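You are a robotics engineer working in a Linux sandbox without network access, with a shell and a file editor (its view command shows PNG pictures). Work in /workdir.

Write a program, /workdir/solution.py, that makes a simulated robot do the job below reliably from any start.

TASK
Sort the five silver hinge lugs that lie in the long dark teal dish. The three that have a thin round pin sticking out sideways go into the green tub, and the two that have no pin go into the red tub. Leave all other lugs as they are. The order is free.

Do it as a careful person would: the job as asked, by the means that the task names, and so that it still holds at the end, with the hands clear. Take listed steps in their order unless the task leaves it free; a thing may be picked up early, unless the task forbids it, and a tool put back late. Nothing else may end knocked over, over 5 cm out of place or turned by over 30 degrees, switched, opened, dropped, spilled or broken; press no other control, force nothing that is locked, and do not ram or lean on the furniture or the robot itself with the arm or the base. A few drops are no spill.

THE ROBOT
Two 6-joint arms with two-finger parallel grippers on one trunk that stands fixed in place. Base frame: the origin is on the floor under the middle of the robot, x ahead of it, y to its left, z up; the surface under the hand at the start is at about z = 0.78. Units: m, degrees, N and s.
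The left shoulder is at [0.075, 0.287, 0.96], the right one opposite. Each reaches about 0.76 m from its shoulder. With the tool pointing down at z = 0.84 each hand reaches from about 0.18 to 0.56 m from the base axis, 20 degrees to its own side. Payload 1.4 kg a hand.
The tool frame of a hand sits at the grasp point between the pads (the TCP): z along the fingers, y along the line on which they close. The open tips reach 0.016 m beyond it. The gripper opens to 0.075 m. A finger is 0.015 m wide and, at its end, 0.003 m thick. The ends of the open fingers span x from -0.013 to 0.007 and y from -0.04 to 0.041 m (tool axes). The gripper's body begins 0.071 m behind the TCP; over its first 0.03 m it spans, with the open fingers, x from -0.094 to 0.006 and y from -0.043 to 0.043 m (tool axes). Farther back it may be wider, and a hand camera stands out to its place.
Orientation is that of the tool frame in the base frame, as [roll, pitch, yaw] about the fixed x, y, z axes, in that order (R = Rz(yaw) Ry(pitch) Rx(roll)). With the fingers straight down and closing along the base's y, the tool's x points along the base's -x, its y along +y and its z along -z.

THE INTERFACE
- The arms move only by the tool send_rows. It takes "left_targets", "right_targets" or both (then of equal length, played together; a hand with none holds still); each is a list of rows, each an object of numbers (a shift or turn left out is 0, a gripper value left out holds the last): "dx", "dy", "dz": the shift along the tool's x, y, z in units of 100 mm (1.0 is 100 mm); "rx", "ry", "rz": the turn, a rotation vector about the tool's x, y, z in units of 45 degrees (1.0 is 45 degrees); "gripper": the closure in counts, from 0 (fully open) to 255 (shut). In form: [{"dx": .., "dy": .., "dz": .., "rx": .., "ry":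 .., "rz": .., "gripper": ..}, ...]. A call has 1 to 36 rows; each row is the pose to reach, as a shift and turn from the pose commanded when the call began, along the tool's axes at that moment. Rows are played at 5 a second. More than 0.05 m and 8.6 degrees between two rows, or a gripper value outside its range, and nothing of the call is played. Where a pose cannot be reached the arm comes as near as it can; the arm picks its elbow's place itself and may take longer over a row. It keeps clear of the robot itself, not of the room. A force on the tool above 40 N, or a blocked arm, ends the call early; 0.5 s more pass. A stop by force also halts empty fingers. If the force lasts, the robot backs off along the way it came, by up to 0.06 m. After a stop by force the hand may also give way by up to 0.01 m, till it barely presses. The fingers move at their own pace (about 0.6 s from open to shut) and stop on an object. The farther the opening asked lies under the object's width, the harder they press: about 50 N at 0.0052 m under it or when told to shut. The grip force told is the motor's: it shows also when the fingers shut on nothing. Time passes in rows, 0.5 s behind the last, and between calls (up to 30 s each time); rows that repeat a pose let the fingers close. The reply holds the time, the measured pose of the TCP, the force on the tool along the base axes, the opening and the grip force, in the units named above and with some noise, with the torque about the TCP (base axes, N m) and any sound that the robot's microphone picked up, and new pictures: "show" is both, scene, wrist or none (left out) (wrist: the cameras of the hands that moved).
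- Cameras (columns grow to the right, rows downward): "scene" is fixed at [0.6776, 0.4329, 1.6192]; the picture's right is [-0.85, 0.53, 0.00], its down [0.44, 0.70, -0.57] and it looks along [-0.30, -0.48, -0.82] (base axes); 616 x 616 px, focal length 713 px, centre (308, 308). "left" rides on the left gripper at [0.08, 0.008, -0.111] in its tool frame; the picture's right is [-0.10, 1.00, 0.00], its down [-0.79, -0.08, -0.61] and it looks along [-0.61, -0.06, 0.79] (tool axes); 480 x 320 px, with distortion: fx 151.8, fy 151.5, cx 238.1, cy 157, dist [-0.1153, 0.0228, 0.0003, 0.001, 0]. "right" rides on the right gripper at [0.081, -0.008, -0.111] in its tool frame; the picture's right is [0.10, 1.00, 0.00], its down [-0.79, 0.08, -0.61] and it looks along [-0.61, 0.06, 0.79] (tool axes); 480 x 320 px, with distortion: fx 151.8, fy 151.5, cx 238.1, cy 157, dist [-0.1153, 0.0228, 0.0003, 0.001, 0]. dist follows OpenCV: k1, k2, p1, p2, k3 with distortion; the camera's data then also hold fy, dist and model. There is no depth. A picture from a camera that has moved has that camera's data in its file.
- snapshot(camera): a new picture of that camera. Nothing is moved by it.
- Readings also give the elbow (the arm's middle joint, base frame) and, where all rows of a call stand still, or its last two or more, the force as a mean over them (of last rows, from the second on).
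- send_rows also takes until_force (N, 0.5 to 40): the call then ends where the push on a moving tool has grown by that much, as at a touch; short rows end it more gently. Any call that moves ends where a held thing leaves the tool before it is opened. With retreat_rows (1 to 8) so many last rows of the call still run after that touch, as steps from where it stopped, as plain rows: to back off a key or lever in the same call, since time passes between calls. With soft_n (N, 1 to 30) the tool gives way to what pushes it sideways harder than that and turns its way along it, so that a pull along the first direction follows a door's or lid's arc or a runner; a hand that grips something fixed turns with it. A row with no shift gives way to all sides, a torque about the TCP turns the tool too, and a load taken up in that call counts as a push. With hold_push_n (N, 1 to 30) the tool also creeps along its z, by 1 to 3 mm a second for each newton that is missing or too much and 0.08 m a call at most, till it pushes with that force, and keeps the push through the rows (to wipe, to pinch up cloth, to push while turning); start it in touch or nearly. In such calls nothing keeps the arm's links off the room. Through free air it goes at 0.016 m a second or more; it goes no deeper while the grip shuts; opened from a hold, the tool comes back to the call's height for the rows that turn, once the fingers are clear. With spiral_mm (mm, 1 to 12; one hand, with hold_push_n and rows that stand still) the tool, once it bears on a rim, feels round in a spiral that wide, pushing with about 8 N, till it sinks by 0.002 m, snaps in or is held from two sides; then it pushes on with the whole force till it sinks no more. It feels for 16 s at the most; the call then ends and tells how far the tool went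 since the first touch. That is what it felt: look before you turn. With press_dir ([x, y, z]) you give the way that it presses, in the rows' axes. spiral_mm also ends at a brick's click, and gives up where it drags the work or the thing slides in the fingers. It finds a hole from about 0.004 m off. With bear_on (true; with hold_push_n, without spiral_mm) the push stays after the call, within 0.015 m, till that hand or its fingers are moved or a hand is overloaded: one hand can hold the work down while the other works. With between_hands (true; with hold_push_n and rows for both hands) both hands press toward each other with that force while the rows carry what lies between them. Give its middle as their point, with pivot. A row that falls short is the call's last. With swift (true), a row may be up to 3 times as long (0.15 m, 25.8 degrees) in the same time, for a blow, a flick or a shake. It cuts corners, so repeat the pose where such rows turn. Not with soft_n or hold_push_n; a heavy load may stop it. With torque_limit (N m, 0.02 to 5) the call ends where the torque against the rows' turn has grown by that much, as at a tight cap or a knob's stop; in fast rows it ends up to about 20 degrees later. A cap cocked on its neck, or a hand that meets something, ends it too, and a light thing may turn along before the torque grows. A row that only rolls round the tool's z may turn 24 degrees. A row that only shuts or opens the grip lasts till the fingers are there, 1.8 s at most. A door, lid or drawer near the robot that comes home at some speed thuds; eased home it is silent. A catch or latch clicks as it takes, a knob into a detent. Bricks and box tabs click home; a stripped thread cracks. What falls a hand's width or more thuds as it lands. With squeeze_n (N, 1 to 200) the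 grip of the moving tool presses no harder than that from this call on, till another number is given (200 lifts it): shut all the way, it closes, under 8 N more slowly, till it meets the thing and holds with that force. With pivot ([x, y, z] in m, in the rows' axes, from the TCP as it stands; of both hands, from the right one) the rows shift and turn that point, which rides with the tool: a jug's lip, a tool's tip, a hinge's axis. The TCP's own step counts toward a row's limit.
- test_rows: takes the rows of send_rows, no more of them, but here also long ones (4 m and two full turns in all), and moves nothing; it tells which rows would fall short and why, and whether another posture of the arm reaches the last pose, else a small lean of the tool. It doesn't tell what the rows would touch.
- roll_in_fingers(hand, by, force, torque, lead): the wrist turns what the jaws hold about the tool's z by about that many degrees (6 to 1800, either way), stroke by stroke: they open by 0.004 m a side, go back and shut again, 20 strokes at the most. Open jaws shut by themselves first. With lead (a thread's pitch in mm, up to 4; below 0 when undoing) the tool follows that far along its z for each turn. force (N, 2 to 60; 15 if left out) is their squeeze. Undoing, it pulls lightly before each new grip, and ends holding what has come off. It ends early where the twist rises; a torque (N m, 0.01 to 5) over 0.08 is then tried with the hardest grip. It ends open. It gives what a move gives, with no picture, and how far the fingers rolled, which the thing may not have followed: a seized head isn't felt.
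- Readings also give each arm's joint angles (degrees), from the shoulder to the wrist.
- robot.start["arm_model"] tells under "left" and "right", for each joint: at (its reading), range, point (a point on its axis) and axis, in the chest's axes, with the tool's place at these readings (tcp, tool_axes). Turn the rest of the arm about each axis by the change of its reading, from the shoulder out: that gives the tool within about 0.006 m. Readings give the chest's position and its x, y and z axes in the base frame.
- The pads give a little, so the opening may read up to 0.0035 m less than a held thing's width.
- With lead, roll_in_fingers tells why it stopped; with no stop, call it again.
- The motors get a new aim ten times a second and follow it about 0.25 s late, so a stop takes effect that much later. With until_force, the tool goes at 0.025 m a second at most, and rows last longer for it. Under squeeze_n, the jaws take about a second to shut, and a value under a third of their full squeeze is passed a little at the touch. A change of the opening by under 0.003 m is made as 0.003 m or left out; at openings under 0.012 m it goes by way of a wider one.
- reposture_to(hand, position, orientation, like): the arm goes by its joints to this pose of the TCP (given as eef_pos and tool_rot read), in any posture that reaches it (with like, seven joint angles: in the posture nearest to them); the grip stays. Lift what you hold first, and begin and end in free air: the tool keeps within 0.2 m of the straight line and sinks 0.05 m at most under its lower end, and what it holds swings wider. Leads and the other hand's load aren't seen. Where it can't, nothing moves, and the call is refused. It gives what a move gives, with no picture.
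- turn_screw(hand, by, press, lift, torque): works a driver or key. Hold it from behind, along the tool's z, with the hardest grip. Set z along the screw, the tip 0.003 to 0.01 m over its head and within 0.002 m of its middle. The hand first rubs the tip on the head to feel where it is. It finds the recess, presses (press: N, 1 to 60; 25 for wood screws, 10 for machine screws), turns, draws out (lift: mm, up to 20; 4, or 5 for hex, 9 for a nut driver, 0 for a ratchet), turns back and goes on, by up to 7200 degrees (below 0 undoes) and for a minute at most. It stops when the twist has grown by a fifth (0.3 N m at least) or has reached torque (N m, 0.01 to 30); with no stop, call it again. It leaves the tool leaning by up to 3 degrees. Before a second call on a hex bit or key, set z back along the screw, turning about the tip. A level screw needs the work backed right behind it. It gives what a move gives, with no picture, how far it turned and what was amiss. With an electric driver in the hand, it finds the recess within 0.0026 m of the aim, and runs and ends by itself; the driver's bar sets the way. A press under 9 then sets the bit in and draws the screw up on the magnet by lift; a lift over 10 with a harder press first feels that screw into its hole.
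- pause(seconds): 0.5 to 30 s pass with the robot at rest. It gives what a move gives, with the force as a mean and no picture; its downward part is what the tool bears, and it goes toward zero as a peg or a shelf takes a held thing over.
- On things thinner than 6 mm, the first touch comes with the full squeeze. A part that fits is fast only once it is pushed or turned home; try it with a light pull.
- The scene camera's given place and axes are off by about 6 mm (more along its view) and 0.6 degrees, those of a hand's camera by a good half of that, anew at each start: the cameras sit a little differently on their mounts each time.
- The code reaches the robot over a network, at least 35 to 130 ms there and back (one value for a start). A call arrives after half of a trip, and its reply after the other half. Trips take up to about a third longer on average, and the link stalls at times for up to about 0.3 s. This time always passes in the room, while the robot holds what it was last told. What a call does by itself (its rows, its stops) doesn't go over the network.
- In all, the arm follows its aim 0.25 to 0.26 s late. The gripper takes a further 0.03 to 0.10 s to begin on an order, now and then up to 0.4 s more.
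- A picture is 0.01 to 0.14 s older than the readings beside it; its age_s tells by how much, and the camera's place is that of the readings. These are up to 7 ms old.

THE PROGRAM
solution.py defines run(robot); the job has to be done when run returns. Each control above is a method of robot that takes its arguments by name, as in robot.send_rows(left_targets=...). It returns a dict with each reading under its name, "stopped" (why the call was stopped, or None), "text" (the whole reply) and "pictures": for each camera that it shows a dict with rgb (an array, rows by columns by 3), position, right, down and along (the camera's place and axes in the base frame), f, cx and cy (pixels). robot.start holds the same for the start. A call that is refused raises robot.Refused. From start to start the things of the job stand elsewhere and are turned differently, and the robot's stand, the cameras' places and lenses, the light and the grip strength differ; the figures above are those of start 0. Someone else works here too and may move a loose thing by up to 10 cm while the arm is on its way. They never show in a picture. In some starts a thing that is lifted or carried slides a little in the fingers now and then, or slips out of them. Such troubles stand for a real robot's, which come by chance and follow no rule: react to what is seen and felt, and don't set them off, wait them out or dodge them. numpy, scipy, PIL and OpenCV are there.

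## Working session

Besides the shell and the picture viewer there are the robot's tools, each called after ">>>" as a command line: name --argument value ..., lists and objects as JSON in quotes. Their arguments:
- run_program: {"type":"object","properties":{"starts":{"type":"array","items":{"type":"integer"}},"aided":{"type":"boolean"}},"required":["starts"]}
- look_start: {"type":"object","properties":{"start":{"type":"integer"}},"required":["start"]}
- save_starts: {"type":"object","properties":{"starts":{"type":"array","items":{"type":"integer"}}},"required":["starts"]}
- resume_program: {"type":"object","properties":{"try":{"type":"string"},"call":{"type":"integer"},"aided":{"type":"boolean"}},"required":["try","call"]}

Start 0 reads:
time: 0.0
left_eef_pos: [0.2572, 0.0876, 1.0265]
left_tool_rot: [-179.6, -0.2, 179.8]
left_wrist_force: [-0.1, 0.0, -1.0]
left_ft_torque: [-0.05, 0.0, -0.01]
left_width: 0.0751
left_finger_force: 0.1
left_joint angles: [41.1, 11.6, 0.0, 81.1, 87.1, 89.5, 40.9]
left_elbow: [0.115, 0.252, 1.2189]
right_eef_pos: [0.2559, -0.0923, 1.0264]
right_tool_rot: [179.6, -0.1, -179.8]
right_wrist_force: [0.3, -0.1, 0.0]
right_ft_torque: [0.02, 0.0, -0.02]
right_width: 0.0751
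right_finger_force: 0.1
right_joint angles: [40.7, 10.6, 0.0, 82.4, 86.8, 89.6, 40.5]
right_elbow: [0.112, -0.255, 1.2189]
chest position: [0.0001, -0.0001, 0.96]
chest axes: [[1.0, -0.0002, 0.0], [0.0002, 1.0, 0.0], [0.0, 0.0, 1.0]]
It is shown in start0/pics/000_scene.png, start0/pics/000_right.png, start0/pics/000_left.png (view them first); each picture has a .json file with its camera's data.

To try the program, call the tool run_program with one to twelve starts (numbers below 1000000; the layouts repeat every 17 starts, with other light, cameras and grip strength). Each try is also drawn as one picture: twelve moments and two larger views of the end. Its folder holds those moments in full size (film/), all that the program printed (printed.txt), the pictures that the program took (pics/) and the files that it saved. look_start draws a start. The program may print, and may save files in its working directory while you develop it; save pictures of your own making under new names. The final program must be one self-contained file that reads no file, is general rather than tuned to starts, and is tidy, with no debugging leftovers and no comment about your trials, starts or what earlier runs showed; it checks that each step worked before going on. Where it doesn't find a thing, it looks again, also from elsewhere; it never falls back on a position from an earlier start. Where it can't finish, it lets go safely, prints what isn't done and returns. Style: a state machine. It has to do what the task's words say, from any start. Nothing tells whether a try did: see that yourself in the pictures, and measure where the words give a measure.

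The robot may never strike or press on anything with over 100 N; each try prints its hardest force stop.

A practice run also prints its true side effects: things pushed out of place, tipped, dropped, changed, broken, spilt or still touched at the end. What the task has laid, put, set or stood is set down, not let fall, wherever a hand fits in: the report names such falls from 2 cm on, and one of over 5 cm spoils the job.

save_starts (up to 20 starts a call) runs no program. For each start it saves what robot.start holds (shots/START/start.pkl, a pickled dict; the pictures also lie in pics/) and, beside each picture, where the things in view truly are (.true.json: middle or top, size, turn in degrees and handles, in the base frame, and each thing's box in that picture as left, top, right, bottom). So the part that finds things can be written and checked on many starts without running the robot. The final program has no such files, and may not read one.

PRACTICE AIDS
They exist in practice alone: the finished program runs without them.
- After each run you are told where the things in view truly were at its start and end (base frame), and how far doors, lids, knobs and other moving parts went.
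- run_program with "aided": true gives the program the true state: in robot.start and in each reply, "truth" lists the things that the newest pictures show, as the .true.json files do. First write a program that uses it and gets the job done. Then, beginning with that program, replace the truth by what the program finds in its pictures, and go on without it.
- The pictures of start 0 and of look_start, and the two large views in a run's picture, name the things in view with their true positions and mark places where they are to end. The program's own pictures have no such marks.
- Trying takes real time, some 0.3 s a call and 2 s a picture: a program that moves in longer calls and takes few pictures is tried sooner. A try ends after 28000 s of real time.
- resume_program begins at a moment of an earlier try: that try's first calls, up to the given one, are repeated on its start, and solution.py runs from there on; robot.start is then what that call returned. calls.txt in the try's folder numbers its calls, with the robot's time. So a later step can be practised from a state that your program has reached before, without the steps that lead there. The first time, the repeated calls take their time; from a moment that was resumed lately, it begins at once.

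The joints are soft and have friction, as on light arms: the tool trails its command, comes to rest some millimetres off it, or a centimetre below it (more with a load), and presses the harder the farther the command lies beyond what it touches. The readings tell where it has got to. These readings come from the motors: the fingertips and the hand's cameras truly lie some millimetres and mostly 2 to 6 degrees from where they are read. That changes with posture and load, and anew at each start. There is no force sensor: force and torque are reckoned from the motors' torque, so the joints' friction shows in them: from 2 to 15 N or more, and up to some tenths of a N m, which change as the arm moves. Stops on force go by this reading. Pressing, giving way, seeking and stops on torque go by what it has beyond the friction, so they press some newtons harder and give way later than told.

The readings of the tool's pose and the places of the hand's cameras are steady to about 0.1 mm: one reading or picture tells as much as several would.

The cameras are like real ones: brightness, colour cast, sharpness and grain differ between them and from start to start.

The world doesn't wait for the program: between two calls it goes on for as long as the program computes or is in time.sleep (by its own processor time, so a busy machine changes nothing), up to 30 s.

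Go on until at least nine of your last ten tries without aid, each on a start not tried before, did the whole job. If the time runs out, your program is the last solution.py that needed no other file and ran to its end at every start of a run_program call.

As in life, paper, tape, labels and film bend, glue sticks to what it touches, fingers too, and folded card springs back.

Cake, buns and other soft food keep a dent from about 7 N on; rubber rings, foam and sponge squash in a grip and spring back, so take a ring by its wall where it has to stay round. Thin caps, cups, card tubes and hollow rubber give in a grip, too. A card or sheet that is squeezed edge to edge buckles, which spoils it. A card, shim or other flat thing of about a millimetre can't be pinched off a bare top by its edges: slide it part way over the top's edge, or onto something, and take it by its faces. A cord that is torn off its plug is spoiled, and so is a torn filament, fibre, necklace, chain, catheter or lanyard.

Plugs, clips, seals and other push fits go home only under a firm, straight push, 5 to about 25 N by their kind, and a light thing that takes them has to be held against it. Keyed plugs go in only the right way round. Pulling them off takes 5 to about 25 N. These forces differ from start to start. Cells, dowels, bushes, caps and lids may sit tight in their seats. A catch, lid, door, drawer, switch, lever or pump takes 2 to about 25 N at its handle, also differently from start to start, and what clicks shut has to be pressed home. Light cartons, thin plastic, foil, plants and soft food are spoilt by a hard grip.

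```bash
cd /workdir; ls -laR . | head -50; cat start0/pics/*.json; nproc; free -g
```

```text
.:
total 16
drwxr-xr-x  4 agent agent 4096 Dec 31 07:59 .
drwxr-xr-x 22 root  root  4096 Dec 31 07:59 ..
drwxr-xr-x  2 agent agent 4096 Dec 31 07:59 pics
drwxr-xr-x  3 agent agent 4096 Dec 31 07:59 start0

./pics:
total 8
drwxr-xr-x 2 agent agent 4096 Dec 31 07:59 .
drwxr-xr-x 4 agent agent 4096 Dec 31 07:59 ..

./start0:
total 12
drwxr-xr-x 3 agent agent 4096 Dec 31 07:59 .
drwxr-xr-x 4 agent agent 4096 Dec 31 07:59 ..
drwxr-xr-x 2 agent agent 4096 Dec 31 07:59 pics

./start0/pics:
total 924
drwxr-xr-x 2 agent agent   4096 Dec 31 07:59 .
drwxr-xr-x 3 agent agent   4096 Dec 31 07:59 ..
-rw-r--r-- 1 agent agent    277 Jan  1  1970 000_left.json
-rw-r--r-- 1 agent agent 196009 Jan  1  1970 000_left.png
-rw-r--r-- 1 agent agent    273 Jan  1  1970 000_right.json
-rw-r--r-- 1 agent agent 188648 Jan  1  1970 000_right.png
-rw-r--r-- 1 agent agent    198 Jan  1  1970 000_scene.json
-rw-r--r-- 1 agent agent 533777 Jan  1  1970 000_scene.png
{"position": [0.1779, 0.0977, 1.1378], "right": [0.1019, 0.9947, -0.0086], "down": [0.7887, -0.0756, 0.6102], "along": [0.6064, -0.0689, -0.7922], "f": 151.8, "cx": 238.1, "cy": 157.0, "fy": 151.5, "dist": [-0.1153, 0.0228, 0.0003, 0.001, 0], "model": "radial", "age_s": 0.025}{"position": [0.1768, -0.1033, 1.1374], "right": [-0.0997, 0.995, 0.0076], "down": [0.7873, 0.0742, 0.612], "along": [0.6084, 0.067, -0.7908], "f": 151.8, "cx": 238.1, "cy": 157.0, "fy": 151.5, "dist": [-0.1153, 0.0228, 0.0003, 0.001, 0], "model": "radial", "age_s": 0.028}{"position": [0.6776, 0.4329, 1.6192], "right": [-0.8475, 0.5308, 0.0], "down": [0.4375, 0.6985, -0.5663], "along": [-0.3006, -0.4799, -0.8242], "f": 712.6, "cx": 308.0, "cy": 308.0, "age_s": 0.093}2
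               total        used        free      shared  buff/cache   available
Mem:               3           0           3           0           0           3
Swap:              0           0           0
```

View /workdir/start0/pics/000_scene.png

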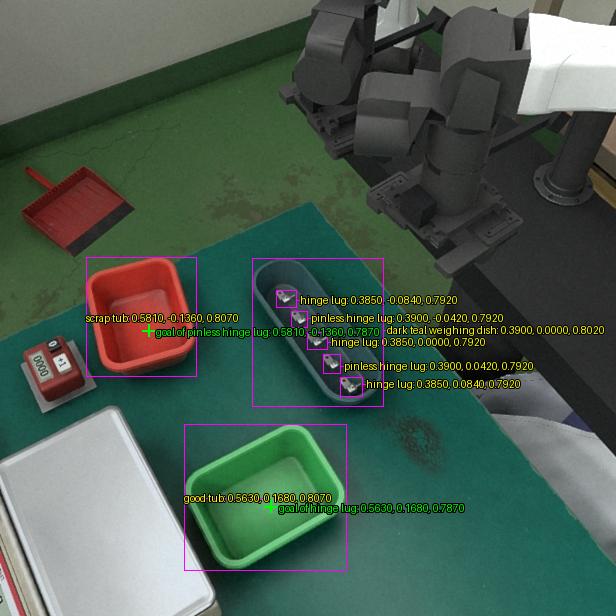

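View /workdir/start0/pics/000_right.png

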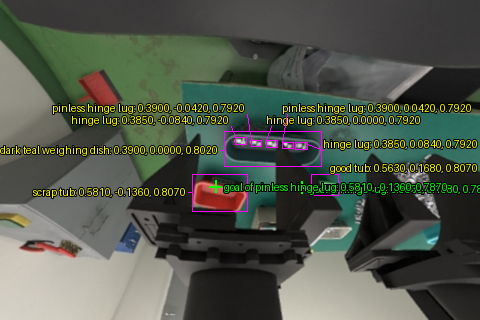

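View /workdir/start0/pics/000_left.png

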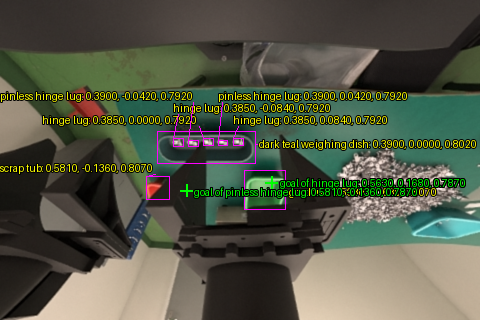

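>>> save_starts --starts '[0,1,2,3,4,5,6,7,8,9,10,11,12,13,14,15,16]'

```text
shots/0: start.pkl, pics/000_scene.true.json, pics/000_right.true.json, pics/000_left.true.json
shots/1: start.pkl, pics/000_scene.true.json, pics/000_right.true.json, pics/000_left.true.json
shots/2: start.pkl, pics/000_scene.true.json, pics/000_right.true.json, pics/000_left.true.json
shots/3: start.pkl, pics/000_scene.true.json, pics/000_right.true.json, pics/000_left.true.json
shots/4: start.pkl, pics/000_scene.true.json, pics/000_right.true.json, pics/000_left.true.json
shots/5: start.pkl, pics/000_scene.true.json, pics/000_right.true.json, pics/000_left.true.json
shots/6: start.pkl, pics/000_scene.true.json, pics/000_right.true.json, pics/000_left.true.json
shots/7: start.pkl, pics/000_scene.true.json, pics/000_right.true.json, pics/000_left.true.json
shots/8: start.pkl, pics/000_scene.true.json, pics/000_right.true.json, pics/000_left.true.json
shots/9: start.pkl, pics/000_scene.true.json, pics/000_right.true.json, pics/000_left.true.json
shots/10: start.pkl, pics/000_scene.true.json, pics/000_right.true.json, pics/000_left.true.json
shots/11: start.pkl, pics/000_scene.true.json, pics/000_right.true.json, pics/000_left.true.json
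shots/12: start.pkl, pics/000_scene.true.json, pics/000_right.true.json, pics/000_left.true.json
shots/13: start.pkl, pics/000_scene.true.json, pics/000_right.true.json, pics/000_left.true.json
shots/14: start.pkl, pics/000_scene.true.json, pics/000_right.true.json, pics/000_left.true.json
shots/15: start.pkl, pics/000_scene.true.json, pics/000_right.true.json, pics/000_left.true.json
shots/16: start.pkl, pics/000_scene.true.json, pics/000_right.true.json, pics/000_left.true.json
```

```bash
cd /workdir; ls -R shots/0; cat shots/0/pics/000_scene.true.json; echo; cat shots/0/pics/000_left.true.json; echo; python3 -c "
import pickle
d=pickle.load(open('shots/0/start.pkl','rb'))
for k,v in d.items():
    if k!='pictures': print(k,':',v)
for k,v in d['pictures'].items(): print(k,{a:(b if a!='rgb' else b.shape) for a,b in v.items()})
"; python3 -c "import cv2,scipy,numpy,sys;print(cv2.__version__,scipy.__version__,numpy.__version__,sys.version)"; pip list 2>/dev/null; which gcc g++ cc
```

```text
shots/0:
pics
start.pkl

shots/0/pics:
000_left.json
000_left.png
000_left.true.json
000_right.json
000_right.png
000_right.true.json
000_scene.json
000_scene.png
000_scene.true.json
{"time_s": 0.0, "things": [{"name": "hinge lug", "centre": [0.385, 0.084, 0.792], "size": [0.028, 0.021, 0.016], "yaw": -90.0, "tilt": 0, "foot_top_z": [0.784, 0.8], "box": [340, 377, 362, 396]}, {"name": "good tub", "centre": [0.563, 0.168, 0.807], "size": [0.164, 0.124, 0.055], "yaw": 178.0, "tilt": 0, "foot_top_z": [0.78, 0.835], "box": [184, 424, 346, 570]}, {"name": "hinge lug", "centre": [0.385, 0.0, 0.792], "size": [0.028, 0.021, 0.016], "yaw": -90.0, "tilt": 0, "foot_top_z": [0.784, 0.8], "box": [307, 332, 327, 349]}, {"name": "hinge lug", "centre": [0.385, -0.084, 0.792], "size": [0.027, 0.021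, 0.016], "yaw": -90.0, "tilt": 0, "foot_top_z": [0.784, 0.8], "box": [276, 290, 296, 307]}, {"name": "pinless hinge lug", "centre": [0.39, 0.042, 0.792], "size": [0.028, 0.011, 0.016], "yaw": -90.0, "tilt": 0, "foot_top_z": [0.784, 0.8], "box": [323, 354, 340, 373]}, {"name": "scrap tub", "centre": [0.581, -0.136, 0.807], "size": [0.164, 0.124, 0.055], "yaw": -103.0, "tilt": 0, "foot_top_z": [0.78, 0.835], "box": [86, 257, 196, 376]}, {"name": "pinless hinge lug", "centre": [0.39, -0.042, 0.792], "size": [0.028, 0.011, 0.016], "yaw": -90.0, "tilt": 0, "foot_top_z": [0.784, 0.8], "box": [291, 311, 307, 327]}, {"name": "dark teal weighing dish", "centre": [0.39, 0.0, 0.802], "size": [0.25, 0.085, 0.045], "yaw": -90.0, "tilt": 0, "foot_top_z": [0.78, 0.825], "box": [252, 258, 383, 406]}]}
{"time_s": 0.0, "things": [{"name": "hinge lug", "centre": [0.385, 0.084, 0.792], "size": [0.028, 0.021, 0.016], "yaw": -90.0, "tilt": 0, "foot_top_z": [0.784, 0.8], "box": [233, 138, 243, 145]}, {"name": "good tub", "centre": [0.563, 0.168, 0.807], "size": [0.164, 0.124, 0.055], "yaw": 178.0, "tilt": 0, "foot_top_z": [0.78, 0.835], "box": [244, 170, 285, 209]}, {"name": "hinge lug", "centre": [0.385, 0.0, 0.792], "size": [0.028, 0.021, 0.016], "yaw": -90.0, "tilt": 0, "foot_top_z": [0.784, 0.8], "box": [203, 138, 213, 145]}, {"name": "hinge lug", "centre": [0.385, -0.084, 0.792], "size": [0.027, 0.021, 0.016], "yaw": -90.0, "tilt": 0, "foot_top_z": [0.784, 0.8], "box": [173, 138, 183, 146]}, {"name": "pinless hinge lug", "centre": [0.39, 0.042, 0.792], "size": [0.028, 0.011, 0.016], "yaw": -90.0, "tilt": 0, "foot_top_z": [0.784, 0.8], "box": [218, 140, 227, 145]}, {"name": "scrap tub", "centre": [0.581, -0.136, 0.807], "size": [0.164, 0.124, 0.055], "yaw": -103.0, "tilt": 0, "foot_top_z":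 [0.78, 0.835], "box": [146, 176, 169, 199]}, {"name": "pinless hinge lug", "centre": [0.39, -0.042, 0.792], "size": [0.028, 0.011, 0.016], "yaw": -90.0, "tilt": 0, "foot_top_z": [0.784, 0.8], "box": [188, 140, 198, 146]}, {"name": "dark teal weighing dish", "centre": [0.39, 0.0, 0.802], "size": [0.25, 0.085, 0.045], "yaw": -90.0, "tilt": 0, "foot_top_z": [0.78, 0.825], "box": [157, 131, 255, 163]}]}
stopped : None
text : time: 0.0
left_eef_pos: [0.2572, 0.0876, 1.0265]
left_tool_rot: [-179.6, -0.2, 179.8]
left_wrist_force: [-0.1, 0.0, -1.0]
left_ft_torque: [-0.05, 0.0, -0.01]
left_width: 0.0751
left_finger_force: 0.1
left_joint angles: [41.1, 11.6, 0.0, 81.1, 87.1, 89.5, 40.9]
left_elbow: [0.115, 0.252, 1.2189]
right_eef_pos: [0.2559, -0.0923, 1.0264]
right_tool_rot: [179.6, -0.1, -179.8]
right_wrist_force: [0.3, -0.1, 0.0]
right_ft_torque: [0.02, 0.0, -0.02]
right_width: 0.0751
right_finger_force: 0.1
right_joint angles: [40.7, 10.6, 0.0, 82.4, 86.8, 89.6, 40.5]
right_elbow: [0.112, -0.255, 1.2189]
chest position: [0.0001, -0.0001, 0.96]
chest axes: [[1.0, -0.0002, 0.0], [0.0002, 1.0, 0.0], [0.0, 0.0, 1.0]]
time : 0.0
left_eef_pos : [0.2572, 0.0876, 1.0265]
left_tool_rot : [-179.6, -0.2, 179.8]
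left_wrist_force : [-0.1, 0.0, -1.0]
left_ft_torque : [-0.05, 0.0, -0.01]
left_width : 0.0751
left_finger_force : 0.1
left_joint angles : [41.1, 11.6, 0.0, 81.1, 87.1, 89.5, 40.9]
left_elbow : [0.115, 0.252, 1.2189]
right_eef_pos : [0.2559, -0.0923, 1.0264]
right_tool_rot : [179.6, -0.1, -179.8]
right_wrist_force : [0.3, -0.1, 0.0]
right_ft_torque : [0.02, 0.0, -0.02]
right_width : 0.0751
right_finger_force : 0.1
right_joint angles : [40.7, 10.6, 0.0, 82.4, 86.8, 89.6, 40.5]
right_elbow : [0.112, -0.255, 1.2189]
chest position : [0.0001, -0.0001, 0.96]
chest axes : [[1.0, -0.0002, 0.0], [0.0002, 1.0, 0.0], [0.0, 0.0, 1.0]]
arm_model : {'left': {'at': [41.14, 11.64, 0.0, 81.08, 87.14, 89.54, 40.93], 'range': [[-148.0, 173.0], [-88.0, 118.0], [0.0, 0.0], [2.0, 175.0], [-88.0, 88.0], [2.0, 178.0], [-118.0, 118.0]], 'point': [[0.06, 0.3, -0.0409], [0.075, 0.2868, 0.0], [0.075, 0.2868, 0.0], [0.1151, 0.2518, 0.2586], [0.3016, 0.0889, 0.3069], [0.3315, 0.0628, 0.233], [0.3016, 0.0885, 0.1976]], 'axis': [[0.0, 0.0, -1.0], [0.658, 0.7531, 0.0], [0.0, 0.0, 0.0], [0.658, 0.7531, 0.0], [0.658, 0.7531, 0.0], [0.7531, -0.658, 0.0025], [0.0034, 0.0076, 1.0]], 'slides': [False, False, False, False, False, False, False], 'tcp': [0.2572, 0.0877, 0.0667], 'tool_axes': [[-1.0, 0.0037, 0.0034], [0.0037, 1.0, -0.0077], [-0.0034, -0.0076, -1.0]]}, 'right': {'at': [40.68, 10.61, 0.0, 82.37, 86.77, 89.62, 40.5], 'range': [[-148.0, 173.0], [-88.0, 118.0], [0.0, 0.0], [2.0, 175.0], [-88.0, 88.0], [2.0, 178.0], [-118.0, 118.0]], 'point': [[0.06, -0.3, -0.0409], [0.0752, -0.2869, 0.0], [0.0752, -0.2869, 0.0], [0.112, -0.2553, 0.2595], [0.2999, -0.0937, 0.3066], [0.3302, -0.0678, 0.2328], [0.3002, -0.0933, 0.1973]], 'axis': [[0.0, 0.0, 1.0], [-0.6518, 0.7584, 0.0], [0.0, 0.0, 0.0], [-0.6518, 0.7584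, 0.0], [-0.6518, 0.7584, 0.0], [-0.7584, -0.6518, -0.0043], [-0.0011, 0.0078, -1.0]], 'slides': [False, False, False, False, False, False, False], 'tcp': [0.256, -0.0924, 0.0664], 'tool_axes': [[-1.0, -0.0032, 0.0011], [-0.0031, 1.0, 0.0078], [-0.0011, 0.0078, -1.0]]}}
scene {'position': array([0.6776, 0.4329, 1.6192]), 'right': array([-0.8475,  0.5308,  0.    ]), 'down': array([ 0.4375,  0.6985, -0.5663]), 'along': array([-0.3006, -0.4799, -0.8242]), 'f': 712.6, 'cx': 308.0, 'cy': 308.0, 'age_s': 0.093, 'rgb': (616, 616, 3)}
right {'position': array([ 0.1768, -0.1033,  1.1374]), 'right': array([-0.0997,  0.995 ,  0.0076]), 'down': array([0.7873, 0.0742, 0.612 ]), 'along': array([ 0.6084,  0.067 , -0.7908]), 'f': 151.8, 'cx': 238.1, 'cy': 157.0, 'fy': 151.5, 'dist': array([-0.1153,  0.0228,  0.0003,  0.001 ,  0.    ]), 'model': 'radial', 'age_s': 0.028, 'rgb': (320, 480, 3)}
left {'position': array([0.1779, 0.0977, 1.1378]), 'right': array([ 0.1019,  0.9947, -0.0086]), 'down': array([ 0.7887, -0.0756,  0.6102]), 'along': array([ 0.6064, -0.0689, -0.7922]), 'f': 151.8, 'cx': 238.1, 'cy': 157.0, 'fy': 151.5, 'dist': array([-0.1153,  0.0228,  0.0003,  0.001 ,  0.    ]), 'model': 'radial', 'age_s': 0.025, 'rgb': (320, 480, 3)}
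4.12.0 1.16.1 2.3.5 3.13.15 (main, Aug  5 2026, 12:25:43) [GCC 15.3.0]which: no gcc in (/usr/local/sbin:/usr/local/bin:/usr/sbin:/usr/bin:/sbin:/bin)
which: no g++ in (/usr/local/sbin:/usr/local/bin:/usr/sbin:/usr/bin:/sbin:/bin)
which: no cc in (/usr/local/sbin:/usr/local/bin:/usr/sbin:/usr/bin:/sbin:/bin)
```

```bash
cd /workdir; mkdir -p dev; cat > dev/mont.py <<'E'
import pickle,numpy as np,cv2
ims=[pickle.load(open(f'shots/{i}/start.pkl','rb'))['pictures']['scene']['rgb'] for i in range(17)]
ims.append(ims[0]*0)
for k in range(3):
    s=ims[k*6:k*6+6]
    m=np.vstack([np.hstack(s[:3]),np.hstack(s[3:])])
    cv2.imwrite(f'dev/m{k}.png',m[...,::-1])
E
python3 dev/mont.py
```

```text
(no output)
```

View /workdir/dev/m0.png

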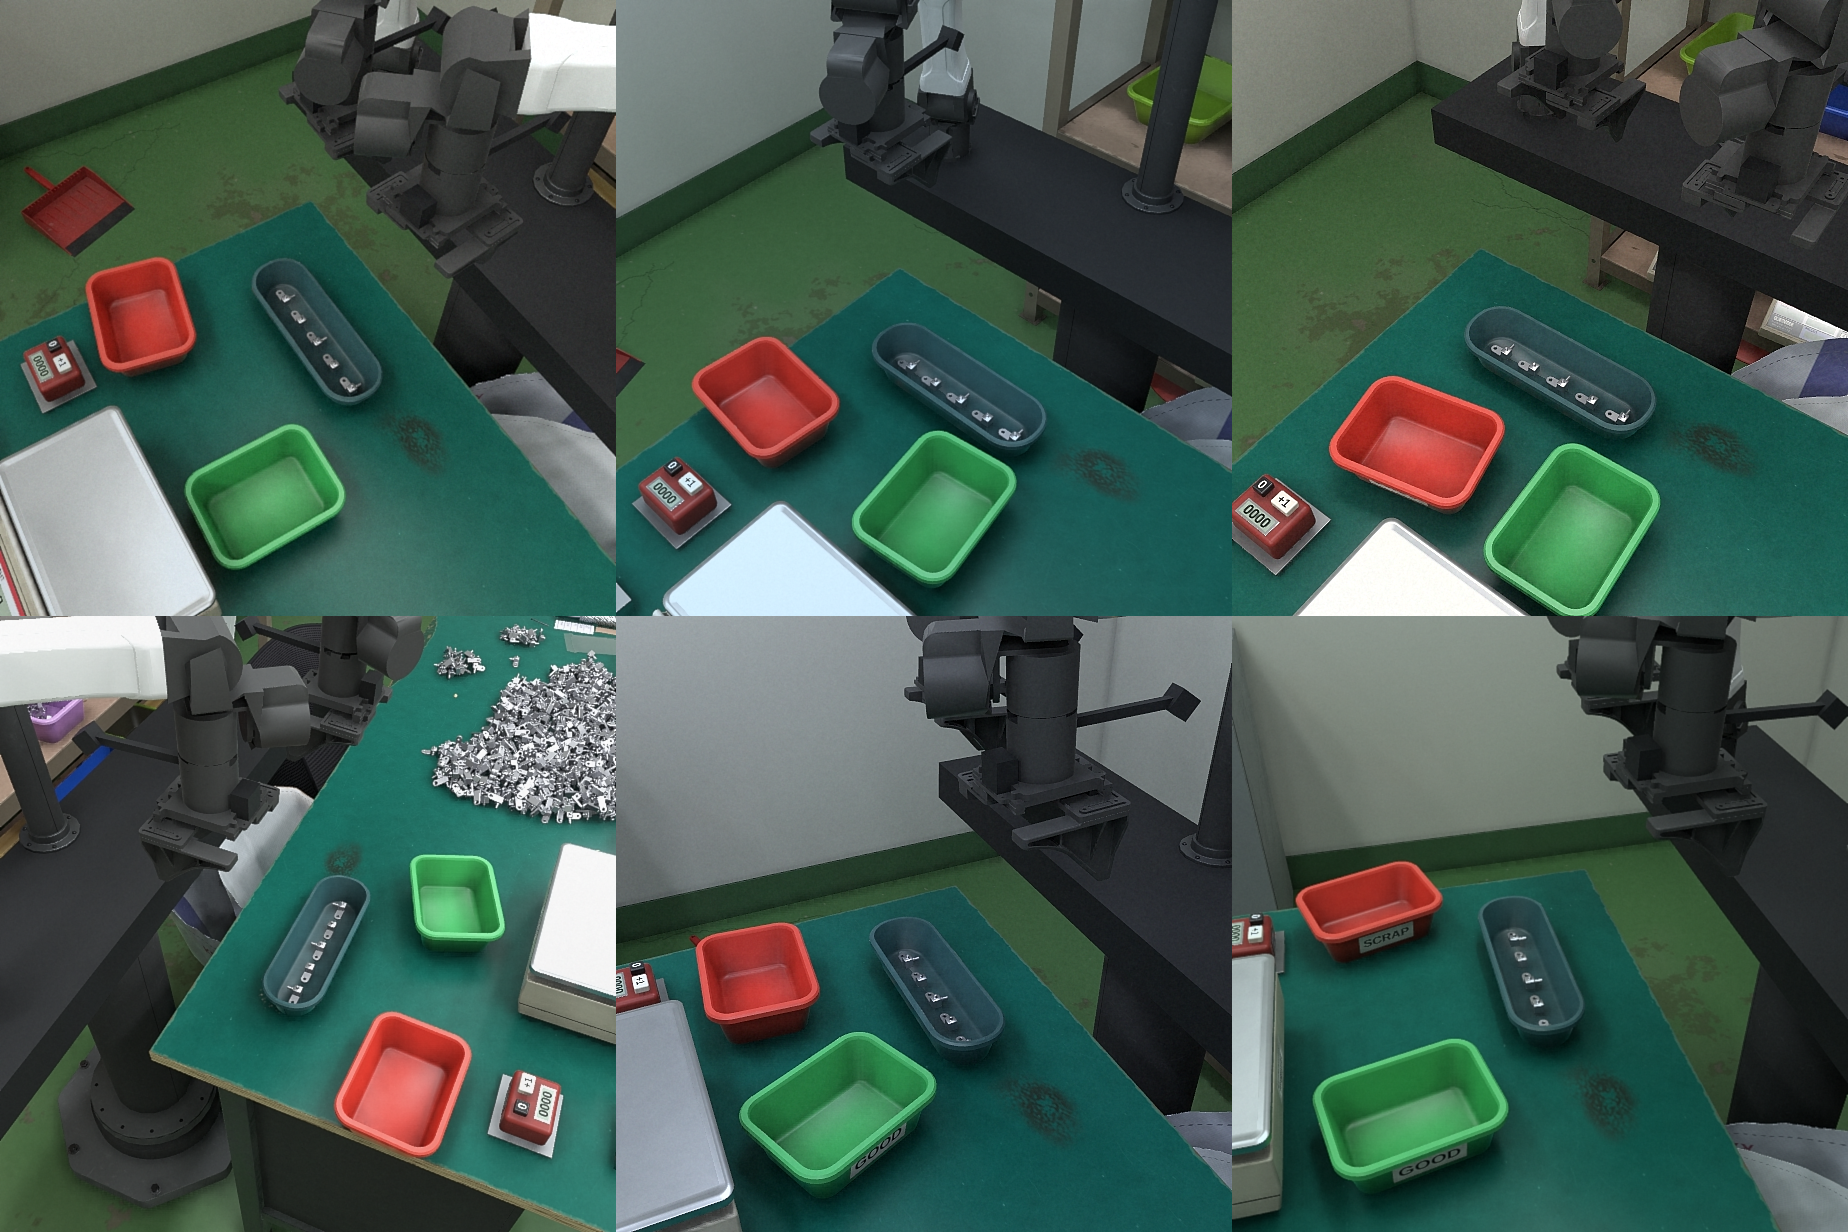

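View /workdir/dev/m1.png

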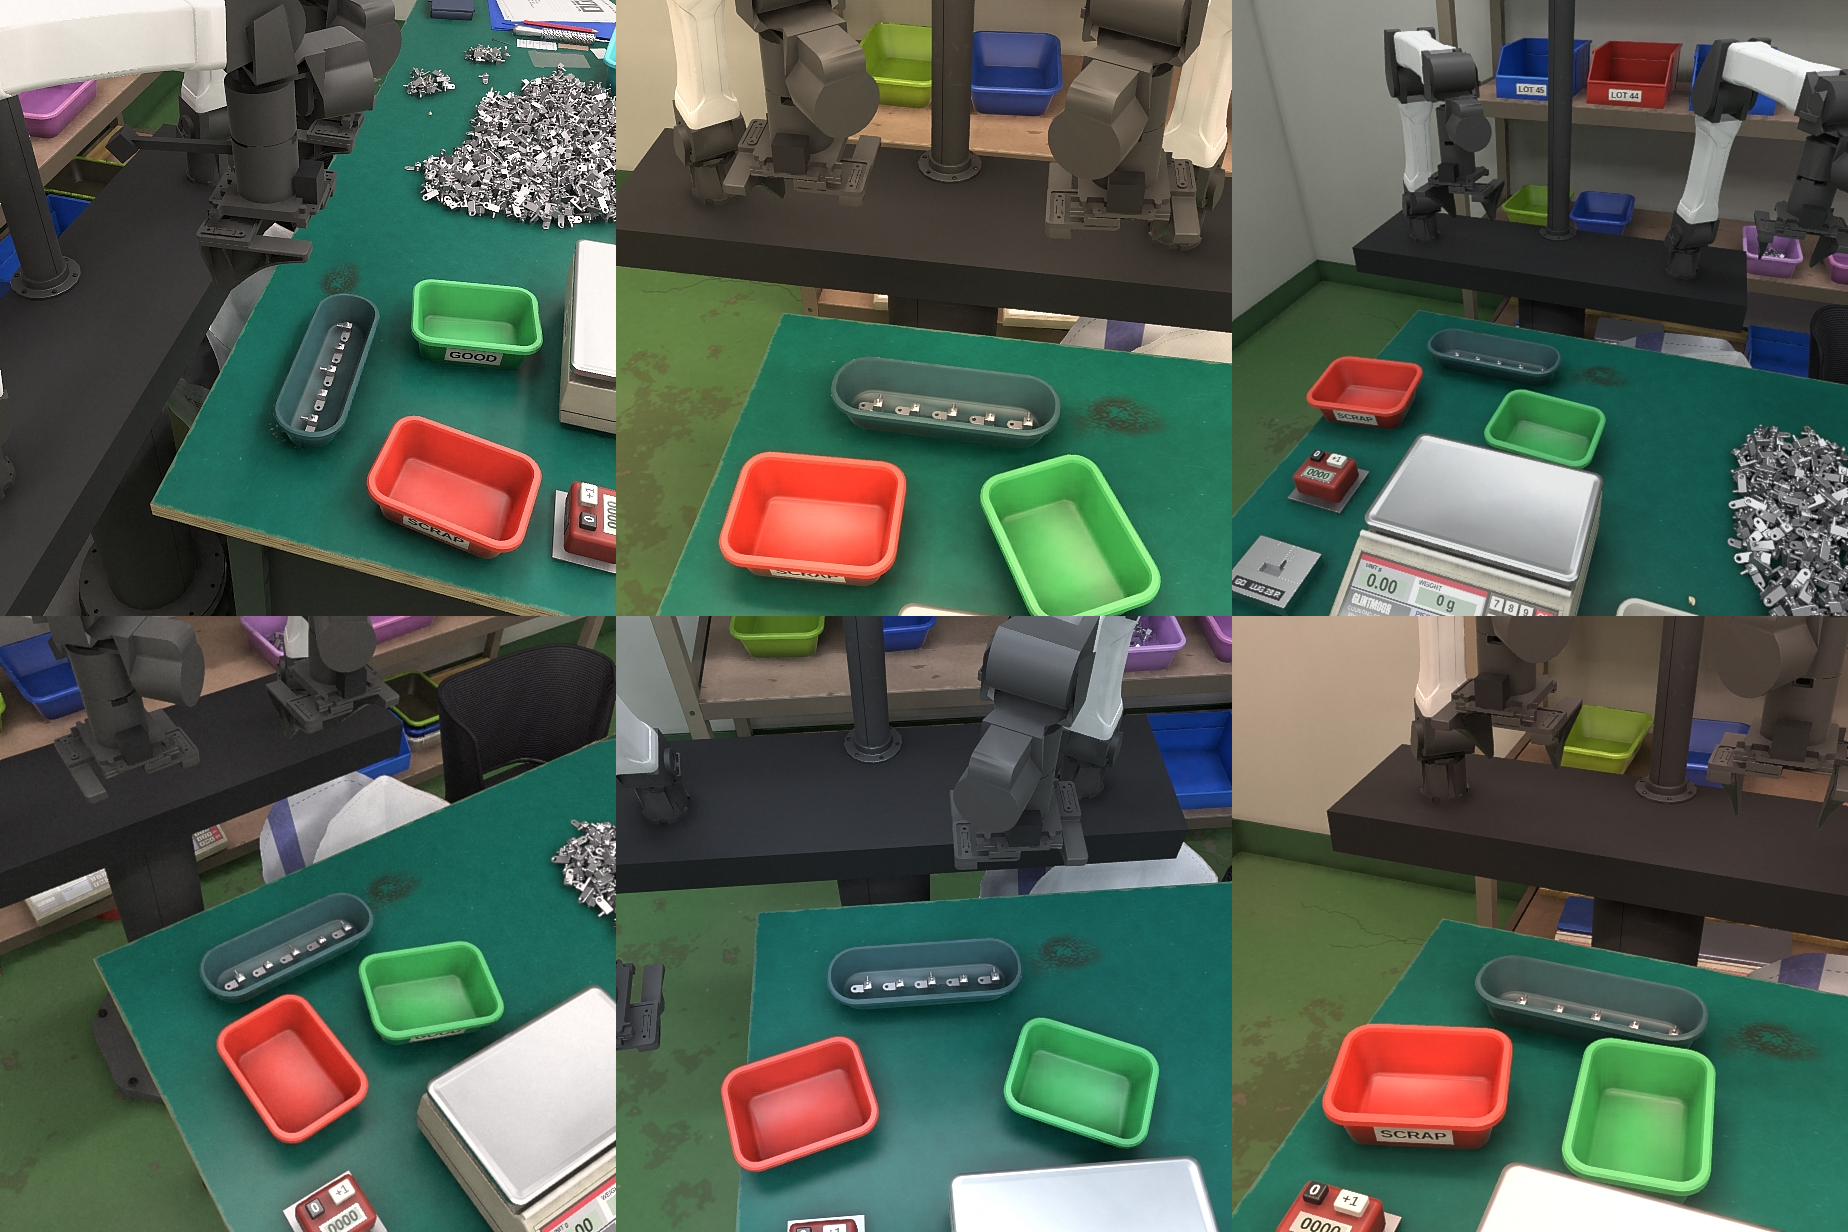

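View /workdir/dev/m2.png

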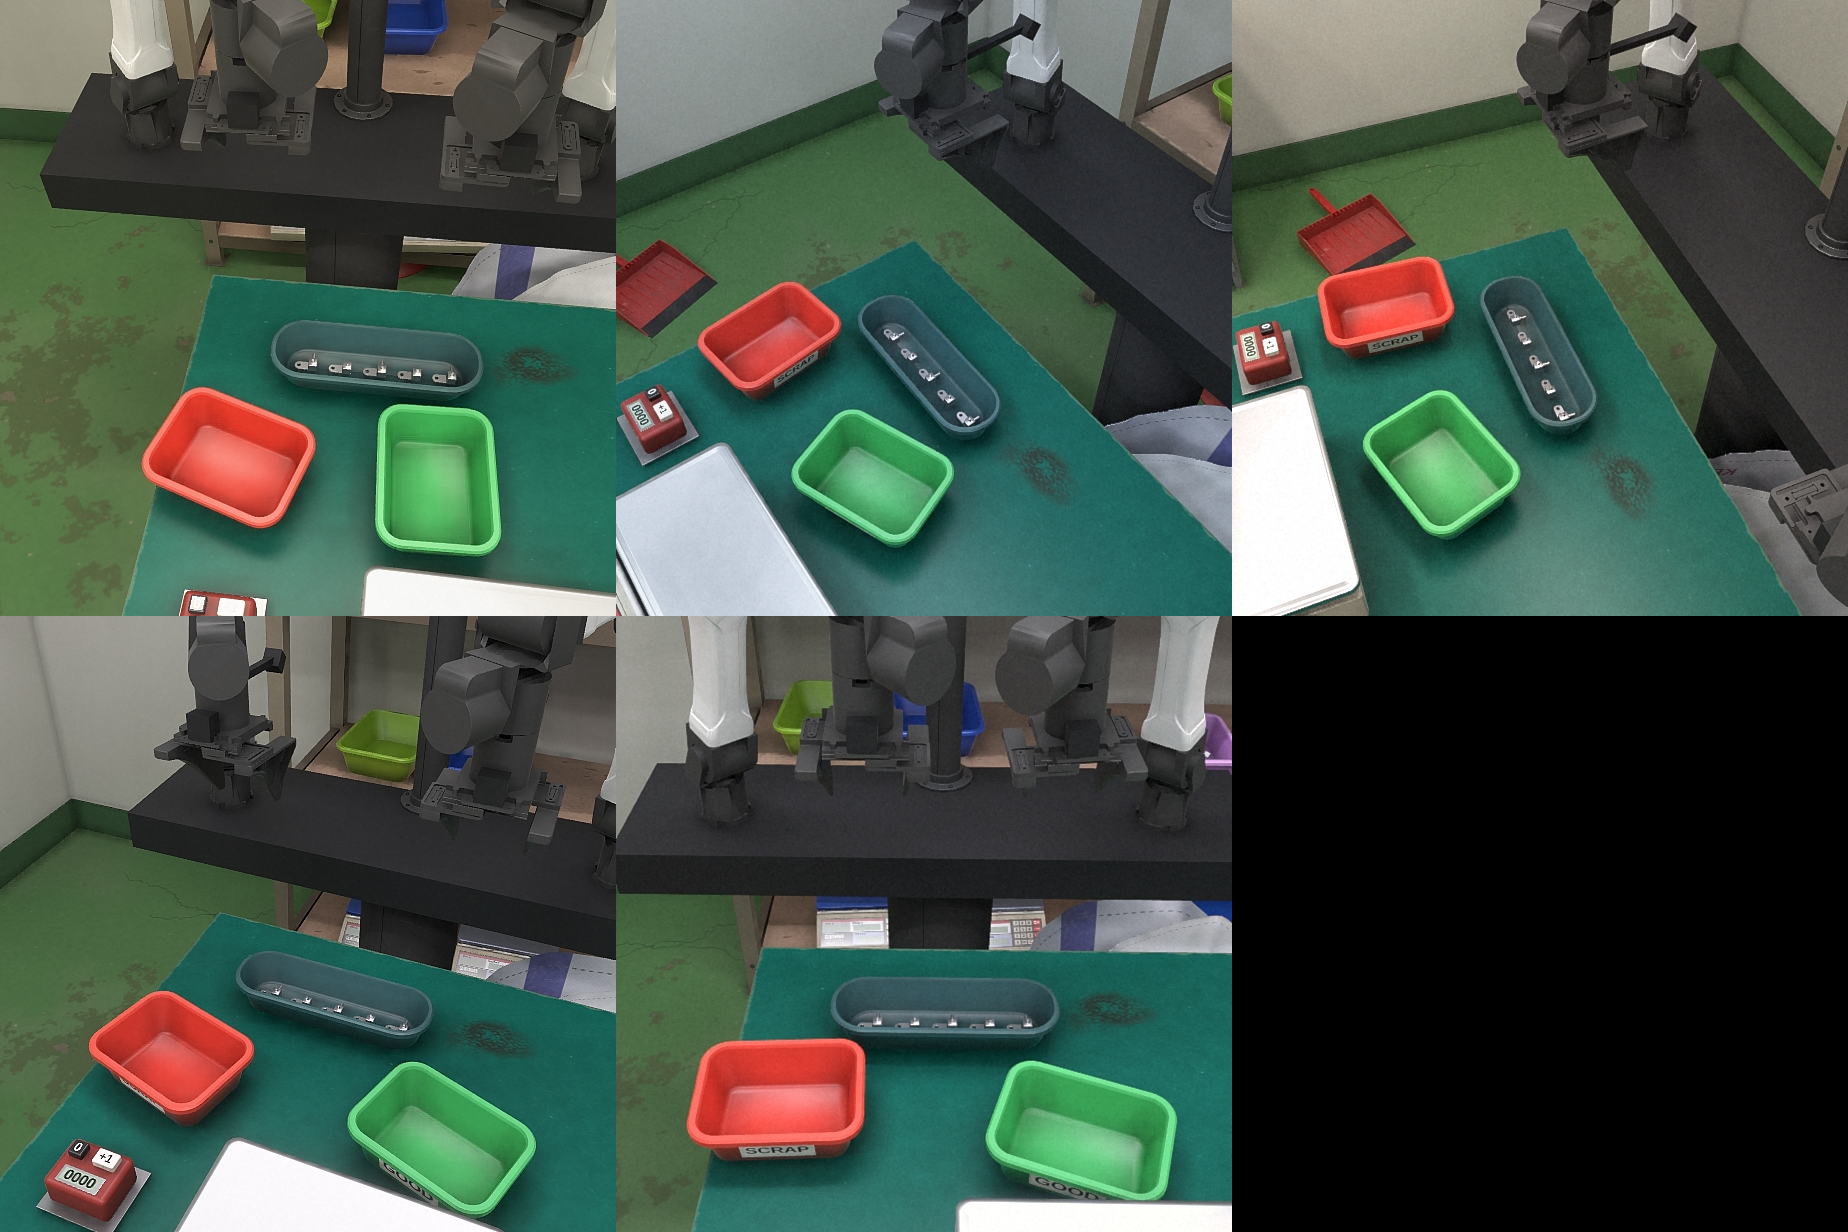

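```bash
cd /workdir; cat > dev/tr.py <<'E'
import json,pickle,numpy as np
def truth(i):
    T={}
    for c in ['scene','left','right']:
        for t in json.load(open(f'/workdir/shots/{i}/pics/000_{c}.true.json'))['things']:
            k=(t['name'],tuple(t['centre']))
            T.setdefault(k,dict(t,cams=[]))['cams'].append(c)
    return sorted(T.values(),key=lambda t:(t['name'],t['centre'][1]))
if __name__=='__main__':
  for i in range(17):
    d=pickle.load(open(f'shots/{i}/start.pkl','rb'))
    print(i,d['pictures']['scene']['position'],d['pictures']['scene']['f'],d['left_eef_pos'],d['right_eef_pos'],d['chest position'],d['pictures']['left']['f'])
    for t in truth(i): print('   ',t['name'],t['centre'],t['size'],t['yaw'],t['tilt'],t['foot_top_z'],''.join(c[0] for c in t['cams']))
E
python3 dev/tr.py
```

```text
0 [0.6776 0.4329 1.6192] 712.6 [0.2572, 0.0876, 1.0265] [0.2559, -0.0923, 1.0264] [0.0001, -0.0001, 0.96] 151.8
    dark teal weighing dish [0.39, 0.0, 0.802] [0.25, 0.085, 0.045] -90.0 0 [0.78, 0.825] slr
    good tub [0.563, 0.168, 0.807] [0.164, 0.124, 0.055] 178.0 0 [0.78, 0.835] slr
    hinge lug [0.385, -0.084, 0.792] [0.027, 0.021, 0.016] -90.0 0 [0.784, 0.8] slr
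    hinge lug [0.385, 0.0, 0.792] [0.028, 0.021, 0.016] -90.0 0 [0.784, 0.8] slr
    hinge lug [0.385, 0.084, 0.792] [0.028, 0.021, 0.016] -90.0 0 [0.784, 0.8] slr
    pinless hinge lug [0.39, -0.042, 0.792] [0.028, 0.011, 0.016] -90.0 0 [0.784, 0.8] slr
    pinless hinge lug [0.39, 0.042, 0.792] [0.028, 0.011, 0.016] -90.0 0 [0.784, 0.8] slr
    scrap tub [0.581, -0.136, 0.807] [0.164, 0.124, 0.055] -103.0 0 [0.78, 0.835] slr
1 [0.919  0.4381 1.6157] 846.2 [0.2629, 0.4602, 1.0239] [0.3033, -0.1462, 1.0266] [-0.0, -0.0001, 0.9598] 151.8
    dark teal weighing dish [0.39, 0.0, 0.802] [0.25, 0.085, 0.045] -90.0 0 [0.78, 0.825] slr
    good tub [0.538, 0.099, 0.807] [0.164, 0.124, 0.055] -173.0 0 [0.78, 0.835] slr
    hinge lug [0.385, -0.084, 0.792] [0.027, 0.021, 0.016] -90.0 0 [0.784, 0.8] slr
    hinge lug [0.385, 0.0, 0.792] [0.028, 0.021, 0.016] -90.0 0 [0.784, 0.8] slr
    hinge lug [0.385, 0.084, 0.792] [0.028, 0.021, 0.016] -90.0 0 [0.784, 0.8] slr
    hinge lug [0.438, 0.461, 0.808] [0.028, 0.021, 0.016] 158.0 102 [0.794, 0.822] slr
    hinge lug [0.462, 0.463, 0.814] [0.028, 0.021, 0.016] 107.0 92 [0.803, 0.826] slr
    hinge lug [0.444, 0.464, 0.802] [0.028, 0.021, 0.016] 34.0 52 [0.785, 0.819] slr
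    hinge lug [0.43, 0.476, 0.781] [0.028, 0.021, 0.016] 114.0 140 [0.764, 0.799] slr
    hinge lug [0.441, 0.487, 0.808] [0.028, 0.021, 0.016] 80.0 20 [0.795, 0.821] slr
    hinge lug [0.462, 0.495, 0.803] [0.028, 0.021, 0.016] 97.0 20 [0.79, 0.816] slr
    hinge lug [0.439, 0.518, 0.8] [0.028, 0.021, 0.016] 131.0 151 [0.786, 0.814] slr
    mirrored hinge lug [0.398, 0.534, 0.788] [0.028, 0.021, 0.016] -172.0 0 [0.78, 0.796] slr
    pinless hinge lug [0.39, -0.042, 0.792] [0.028, 0.011, 0.016] -90.0 0 [0.784, 0.8] slr
    pinless hinge lug [0.39, 0.042, 0.792] [0.028, 0.011, 0.016] -90.0 0 [0.784, 0.8] slr
    scrap tub [0.563, -0.151, 0.807] [0.164, 0.124, 0.055] -96.0 0 [0.78, 0.835] slr
2 [0.9178 0.3166 1.5249] 781.0 [0.2965, 0.1565, 1.0259] [0.2583, -0.0907, 1.0261] [0.0001, -0.0, 0.96] 151.8
    dark teal weighing dish [0.44, 0.0, 0.802] [0.25, 0.085, 0.045] -90.0 0 [0.78, 0.825] slr
    good tub [0.6, 0.132, 0.807] [0.164, 0.124, 0.055] -178.0 0 [0.78, 0.835] slr
    hinge lug [0.435, -0.084, 0.792] [0.027, 0.021, 0.016] -90.0 0 [0.784, 0.8] slr
    hinge lug [0.435, 0.0, 0.792] [0.028, 0.021, 0.016] -90.0 0 [0.784, 0.8] slr
    hinge lug [0.435, 0.084, 0.792] [0.028, 0.021, 0.016] -90.0 0 [0.784, 0.8] slr
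    hinge lug [0.532, 0.435, 0.796] [0.028, 0.021, 0.016] 138.0 34 [0.78, 0.813] slr
    hinge lug [0.532, 0.437, 0.806] [0.028, 0.021, 0.016] -125.0 118 [0.79, 0.823] slr
    hinge lug [0.497, 0.453, 0.781] [0.028, 0.021, 0.016] -154.0 140 [0.764, 0.799] slr
    hinge lug [0.488, 0.461, 0.808] [0.028, 0.021, 0.016] 158.0 102 [0.794, 0.822] slr
    hinge lug [0.512, 0.463, 0.814] [0.028, 0.021, 0.016] 107.0 92 [0.803, 0.826] slr
    hinge lug [0.494, 0.464, 0.802] [0.028, 0.021, 0.016] 34.0 52 [0.785, 0.819] slr
    hinge lug [0.48, 0.476, 0.781] [0.028, 0.021, 0.016] 114.0 140 [0.764, 0.799] slr
    hinge lug [0.491, 0.487, 0.808] [0.028, 0.021, 0.016] 80.0 20 [0.795, 0.821] slr
    pinless hinge lug [0.44, -0.042, 0.792] [0.028, 0.011, 0.016] -90.0 0 [0.784, 0.8] slr
    pinless hinge lug [0.44, 0.042, 0.792] [0.028, 0.011, 0.016] -90.0 0 [0.784, 0.8] slr
    scrap tub [0.614, -0.058, 0.807] [0.164, 0.124, 0.055] -78.0 0 [0.78, 0.835] slr
3 [ 0.6003 -0.5688  1.5362] 687.9 [0.3002, 0.1467, 1.0269] [0.2565, -0.0941, 1.0264] [-0.0001, -0.0, 0.9598] 151.8
    dark teal weighing dish [0.39, 0.0, 0.802] [0.25, 0.085, 0.045] -90.0 0 [0.78, 0.825] slr
    good tub [0.544, 0.143, 0.807] [0.164, 0.124, 0.055] -69.0 0 [0.78, 0.835] slr
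    hinge lug [0.385, -0.084, 0.792] [0.027, 0.021, 0.016] -90.0 0 [0.784, 0.8] slr
    hinge lug [0.385, 0.0, 0.792] [0.028, 0.021, 0.016] -90.0 0 [0.784, 0.8] slr
    hinge lug [0.385, 0.084, 0.792] [0.028, 0.021, 0.016] -90.0 0 [0.784, 0.8] slr
    hinge lug [0.482, 0.435, 0.796] [0.028, 0.021, 0.016] 138.0 34 [0.78, 0.813] slr
    hinge lug [0.482, 0.437, 0.806] [0.028, 0.021, 0.016] -125.0 118 [0.79, 0.823] slr
    hinge lug [0.469, 0.451, 0.793] [0.028, 0.021, 0.016] -81.0 90 [0.783, 0.804] slr
    hinge lug [0.447, 0.453, 0.781] [0.028, 0.021, 0.016] -154.0 140 [0.764, 0.799] slr
    hinge lug [0.438, 0.461, 0.808] [0.028, 0.021, 0.016] 158.0 102 [0.794, 0.822] slr
    hinge lug [0.462, 0.463, 0.814] [0.028, 0.021, 0.016] 107.0 92 [0.803, 0.826] slr
    hinge lug [0.444, 0.464, 0.802] [0.028, 0.021, 0.016] 34.0 52 [0.785, 0.819] slr
    hinge lug [0.441, 0.487, 0.808] [0.028, 0.021, 0.016] 80.0 20 [0.795, 0.821] slr
    pinless hinge lug [0.39, -0.042, 0.792] [0.028, 0.011, 0.016] -90.0 0 [0.784, 0.8] slr
    pinless hinge lug [0.39, 0.042, 0.792] [0.028, 0.011, 0.016] -90.0 0 [0.784, 0.8] slr
    scrap tub [0.565, -0.168, 0.807] [0.164, 0.124, 0.055] -93.0 0 [0.78, 0.835] slr
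4 [0.6823 0.7054 1.3832] 792.4 [0.2929, 0.1593, 1.0272] [0.2553, -0.0903, 1.0265] [-0.0, -0.0, 0.96] 151.8
    dark teal weighing dish [0.39, 0.05, 0.802] [0.25, 0.085, 0.045] -90.0 0 [0.78, 0.825] slr
    good tub [0.55, 0.197, 0.807] [0.164, 0.124, 0.055] 23.0 0 [0.78, 0.835] slr
    hinge lug [0.385, -0.034, 0.792] [0.027, 0.021, 0.016] -90.0 0 [0.784, 0.8] slr
    hinge lug [0.385, 0.05, 0.792] [0.028, 0.021, 0.016] -90.0 0 [0.784, 0.8] slr
    hinge lug [0.385, 0.134, 0.792] [0.028, 0.021, 0.016] -90.0 0 [0.784, 0.8] slr
    hinge lug [0.482, 0.485, 0.796] [0.028, 0.021, 0.016] 138.0 34 [0.78, 0.813] slr
    hinge lug [0.482, 0.487, 0.806] [0.028, 0.021, 0.016] -125.0 118 [0.79, 0.823] slr
    hinge lug [0.469, 0.501, 0.793] [0.028, 0.021, 0.016] -81.0 90 [0.783, 0.804] slr
    hinge lug [0.447, 0.503, 0.781] [0.028, 0.021, 0.016] -154.0 140 [0.764, 0.799] slr
    hinge lug [0.438, 0.511, 0.808] [0.028, 0.021, 0.016] 158.0 102 [0.794, 0.822] slr
    hinge lug [0.462, 0.513, 0.814] [0.028, 0.021, 0.016] 107.0 92 [0.803, 0.826] slr
    hinge lug [0.444, 0.514, 0.802] [0.028, 0.021, 0.016] 34.0 52 [0.785, 0.819] slr
    pinless hinge lug [0.39, 0.008, 0.792] [0.028, 0.011, 0.016] -90.0 0 [0.784, 0.8] slr
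    pinless hinge lug [0.39, 0.092, 0.792] [0.028, 0.011, 0.016] -90.0 0 [0.784, 0.8] slr
    scrap tub [0.574, -0.033, 0.807] [0.164, 0.124, 0.055] -95.0 0 [0.78, 0.835] slr
5 [0.6026 0.7581 1.4207] 807.2 [0.2865, 0.1697, 1.0264] [0.2545, -0.0963, 1.0266] [-0.0, 0.0001, 0.9599] 151.8
    dark teal weighing dish [0.44, 0.05, 0.802] [0.25, 0.085, 0.045] -90.0 0 [0.78, 0.825] slr
    good tub [0.598, 0.245, 0.807] [0.164, 0.124, 0.055] -169.0 0 [0.78, 0.835] slr
    hinge lug [0.435, -0.034, 0.792] [0.027, 0.021, 0.016] -90.0 0 [0.784, 0.8] slr
    hinge lug [0.435, 0.05, 0.792] [0.028, 0.021, 0.016] -90.0 0 [0.784, 0.8] slr
    hinge lug [0.435, 0.134, 0.792] [0.028, 0.021, 0.016] -90.0 0 [0.784, 0.8] slr
    pinless hinge lug [0.44, 0.008, 0.792] [0.028, 0.011, 0.016] -90.0 0 [0.784, 0.8] slr
    pinless hinge lug [0.44, 0.092, 0.792] [0.028, 0.011, 0.016] -90.0 0 [0.784, 0.8] slr
    scrap tub [0.61, -0.1, 0.807] [0.164, 0.124, 0.055] 16.0 0 [0.78, 0.835] slr
6 [ 0.4967 -0.6193  1.4779] 739.9 [0.2493, 0.1152, 1.026] [0.2589, -0.0892, 1.0265] [-0.0, -0.0, 0.96] 151.8Traceback (most recent call last):
  File "/workdir/dev/tr.py", line 13, in <module>
    for t in truth(i): print('   ',t['name'],t['centre'],t['size'],t['yaw'],t['tilt'],t['foot_top_z'],''.join(c[0] for c in t['cams']))
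                                                         ~^^^^^^^^
KeyError: 'size'
```

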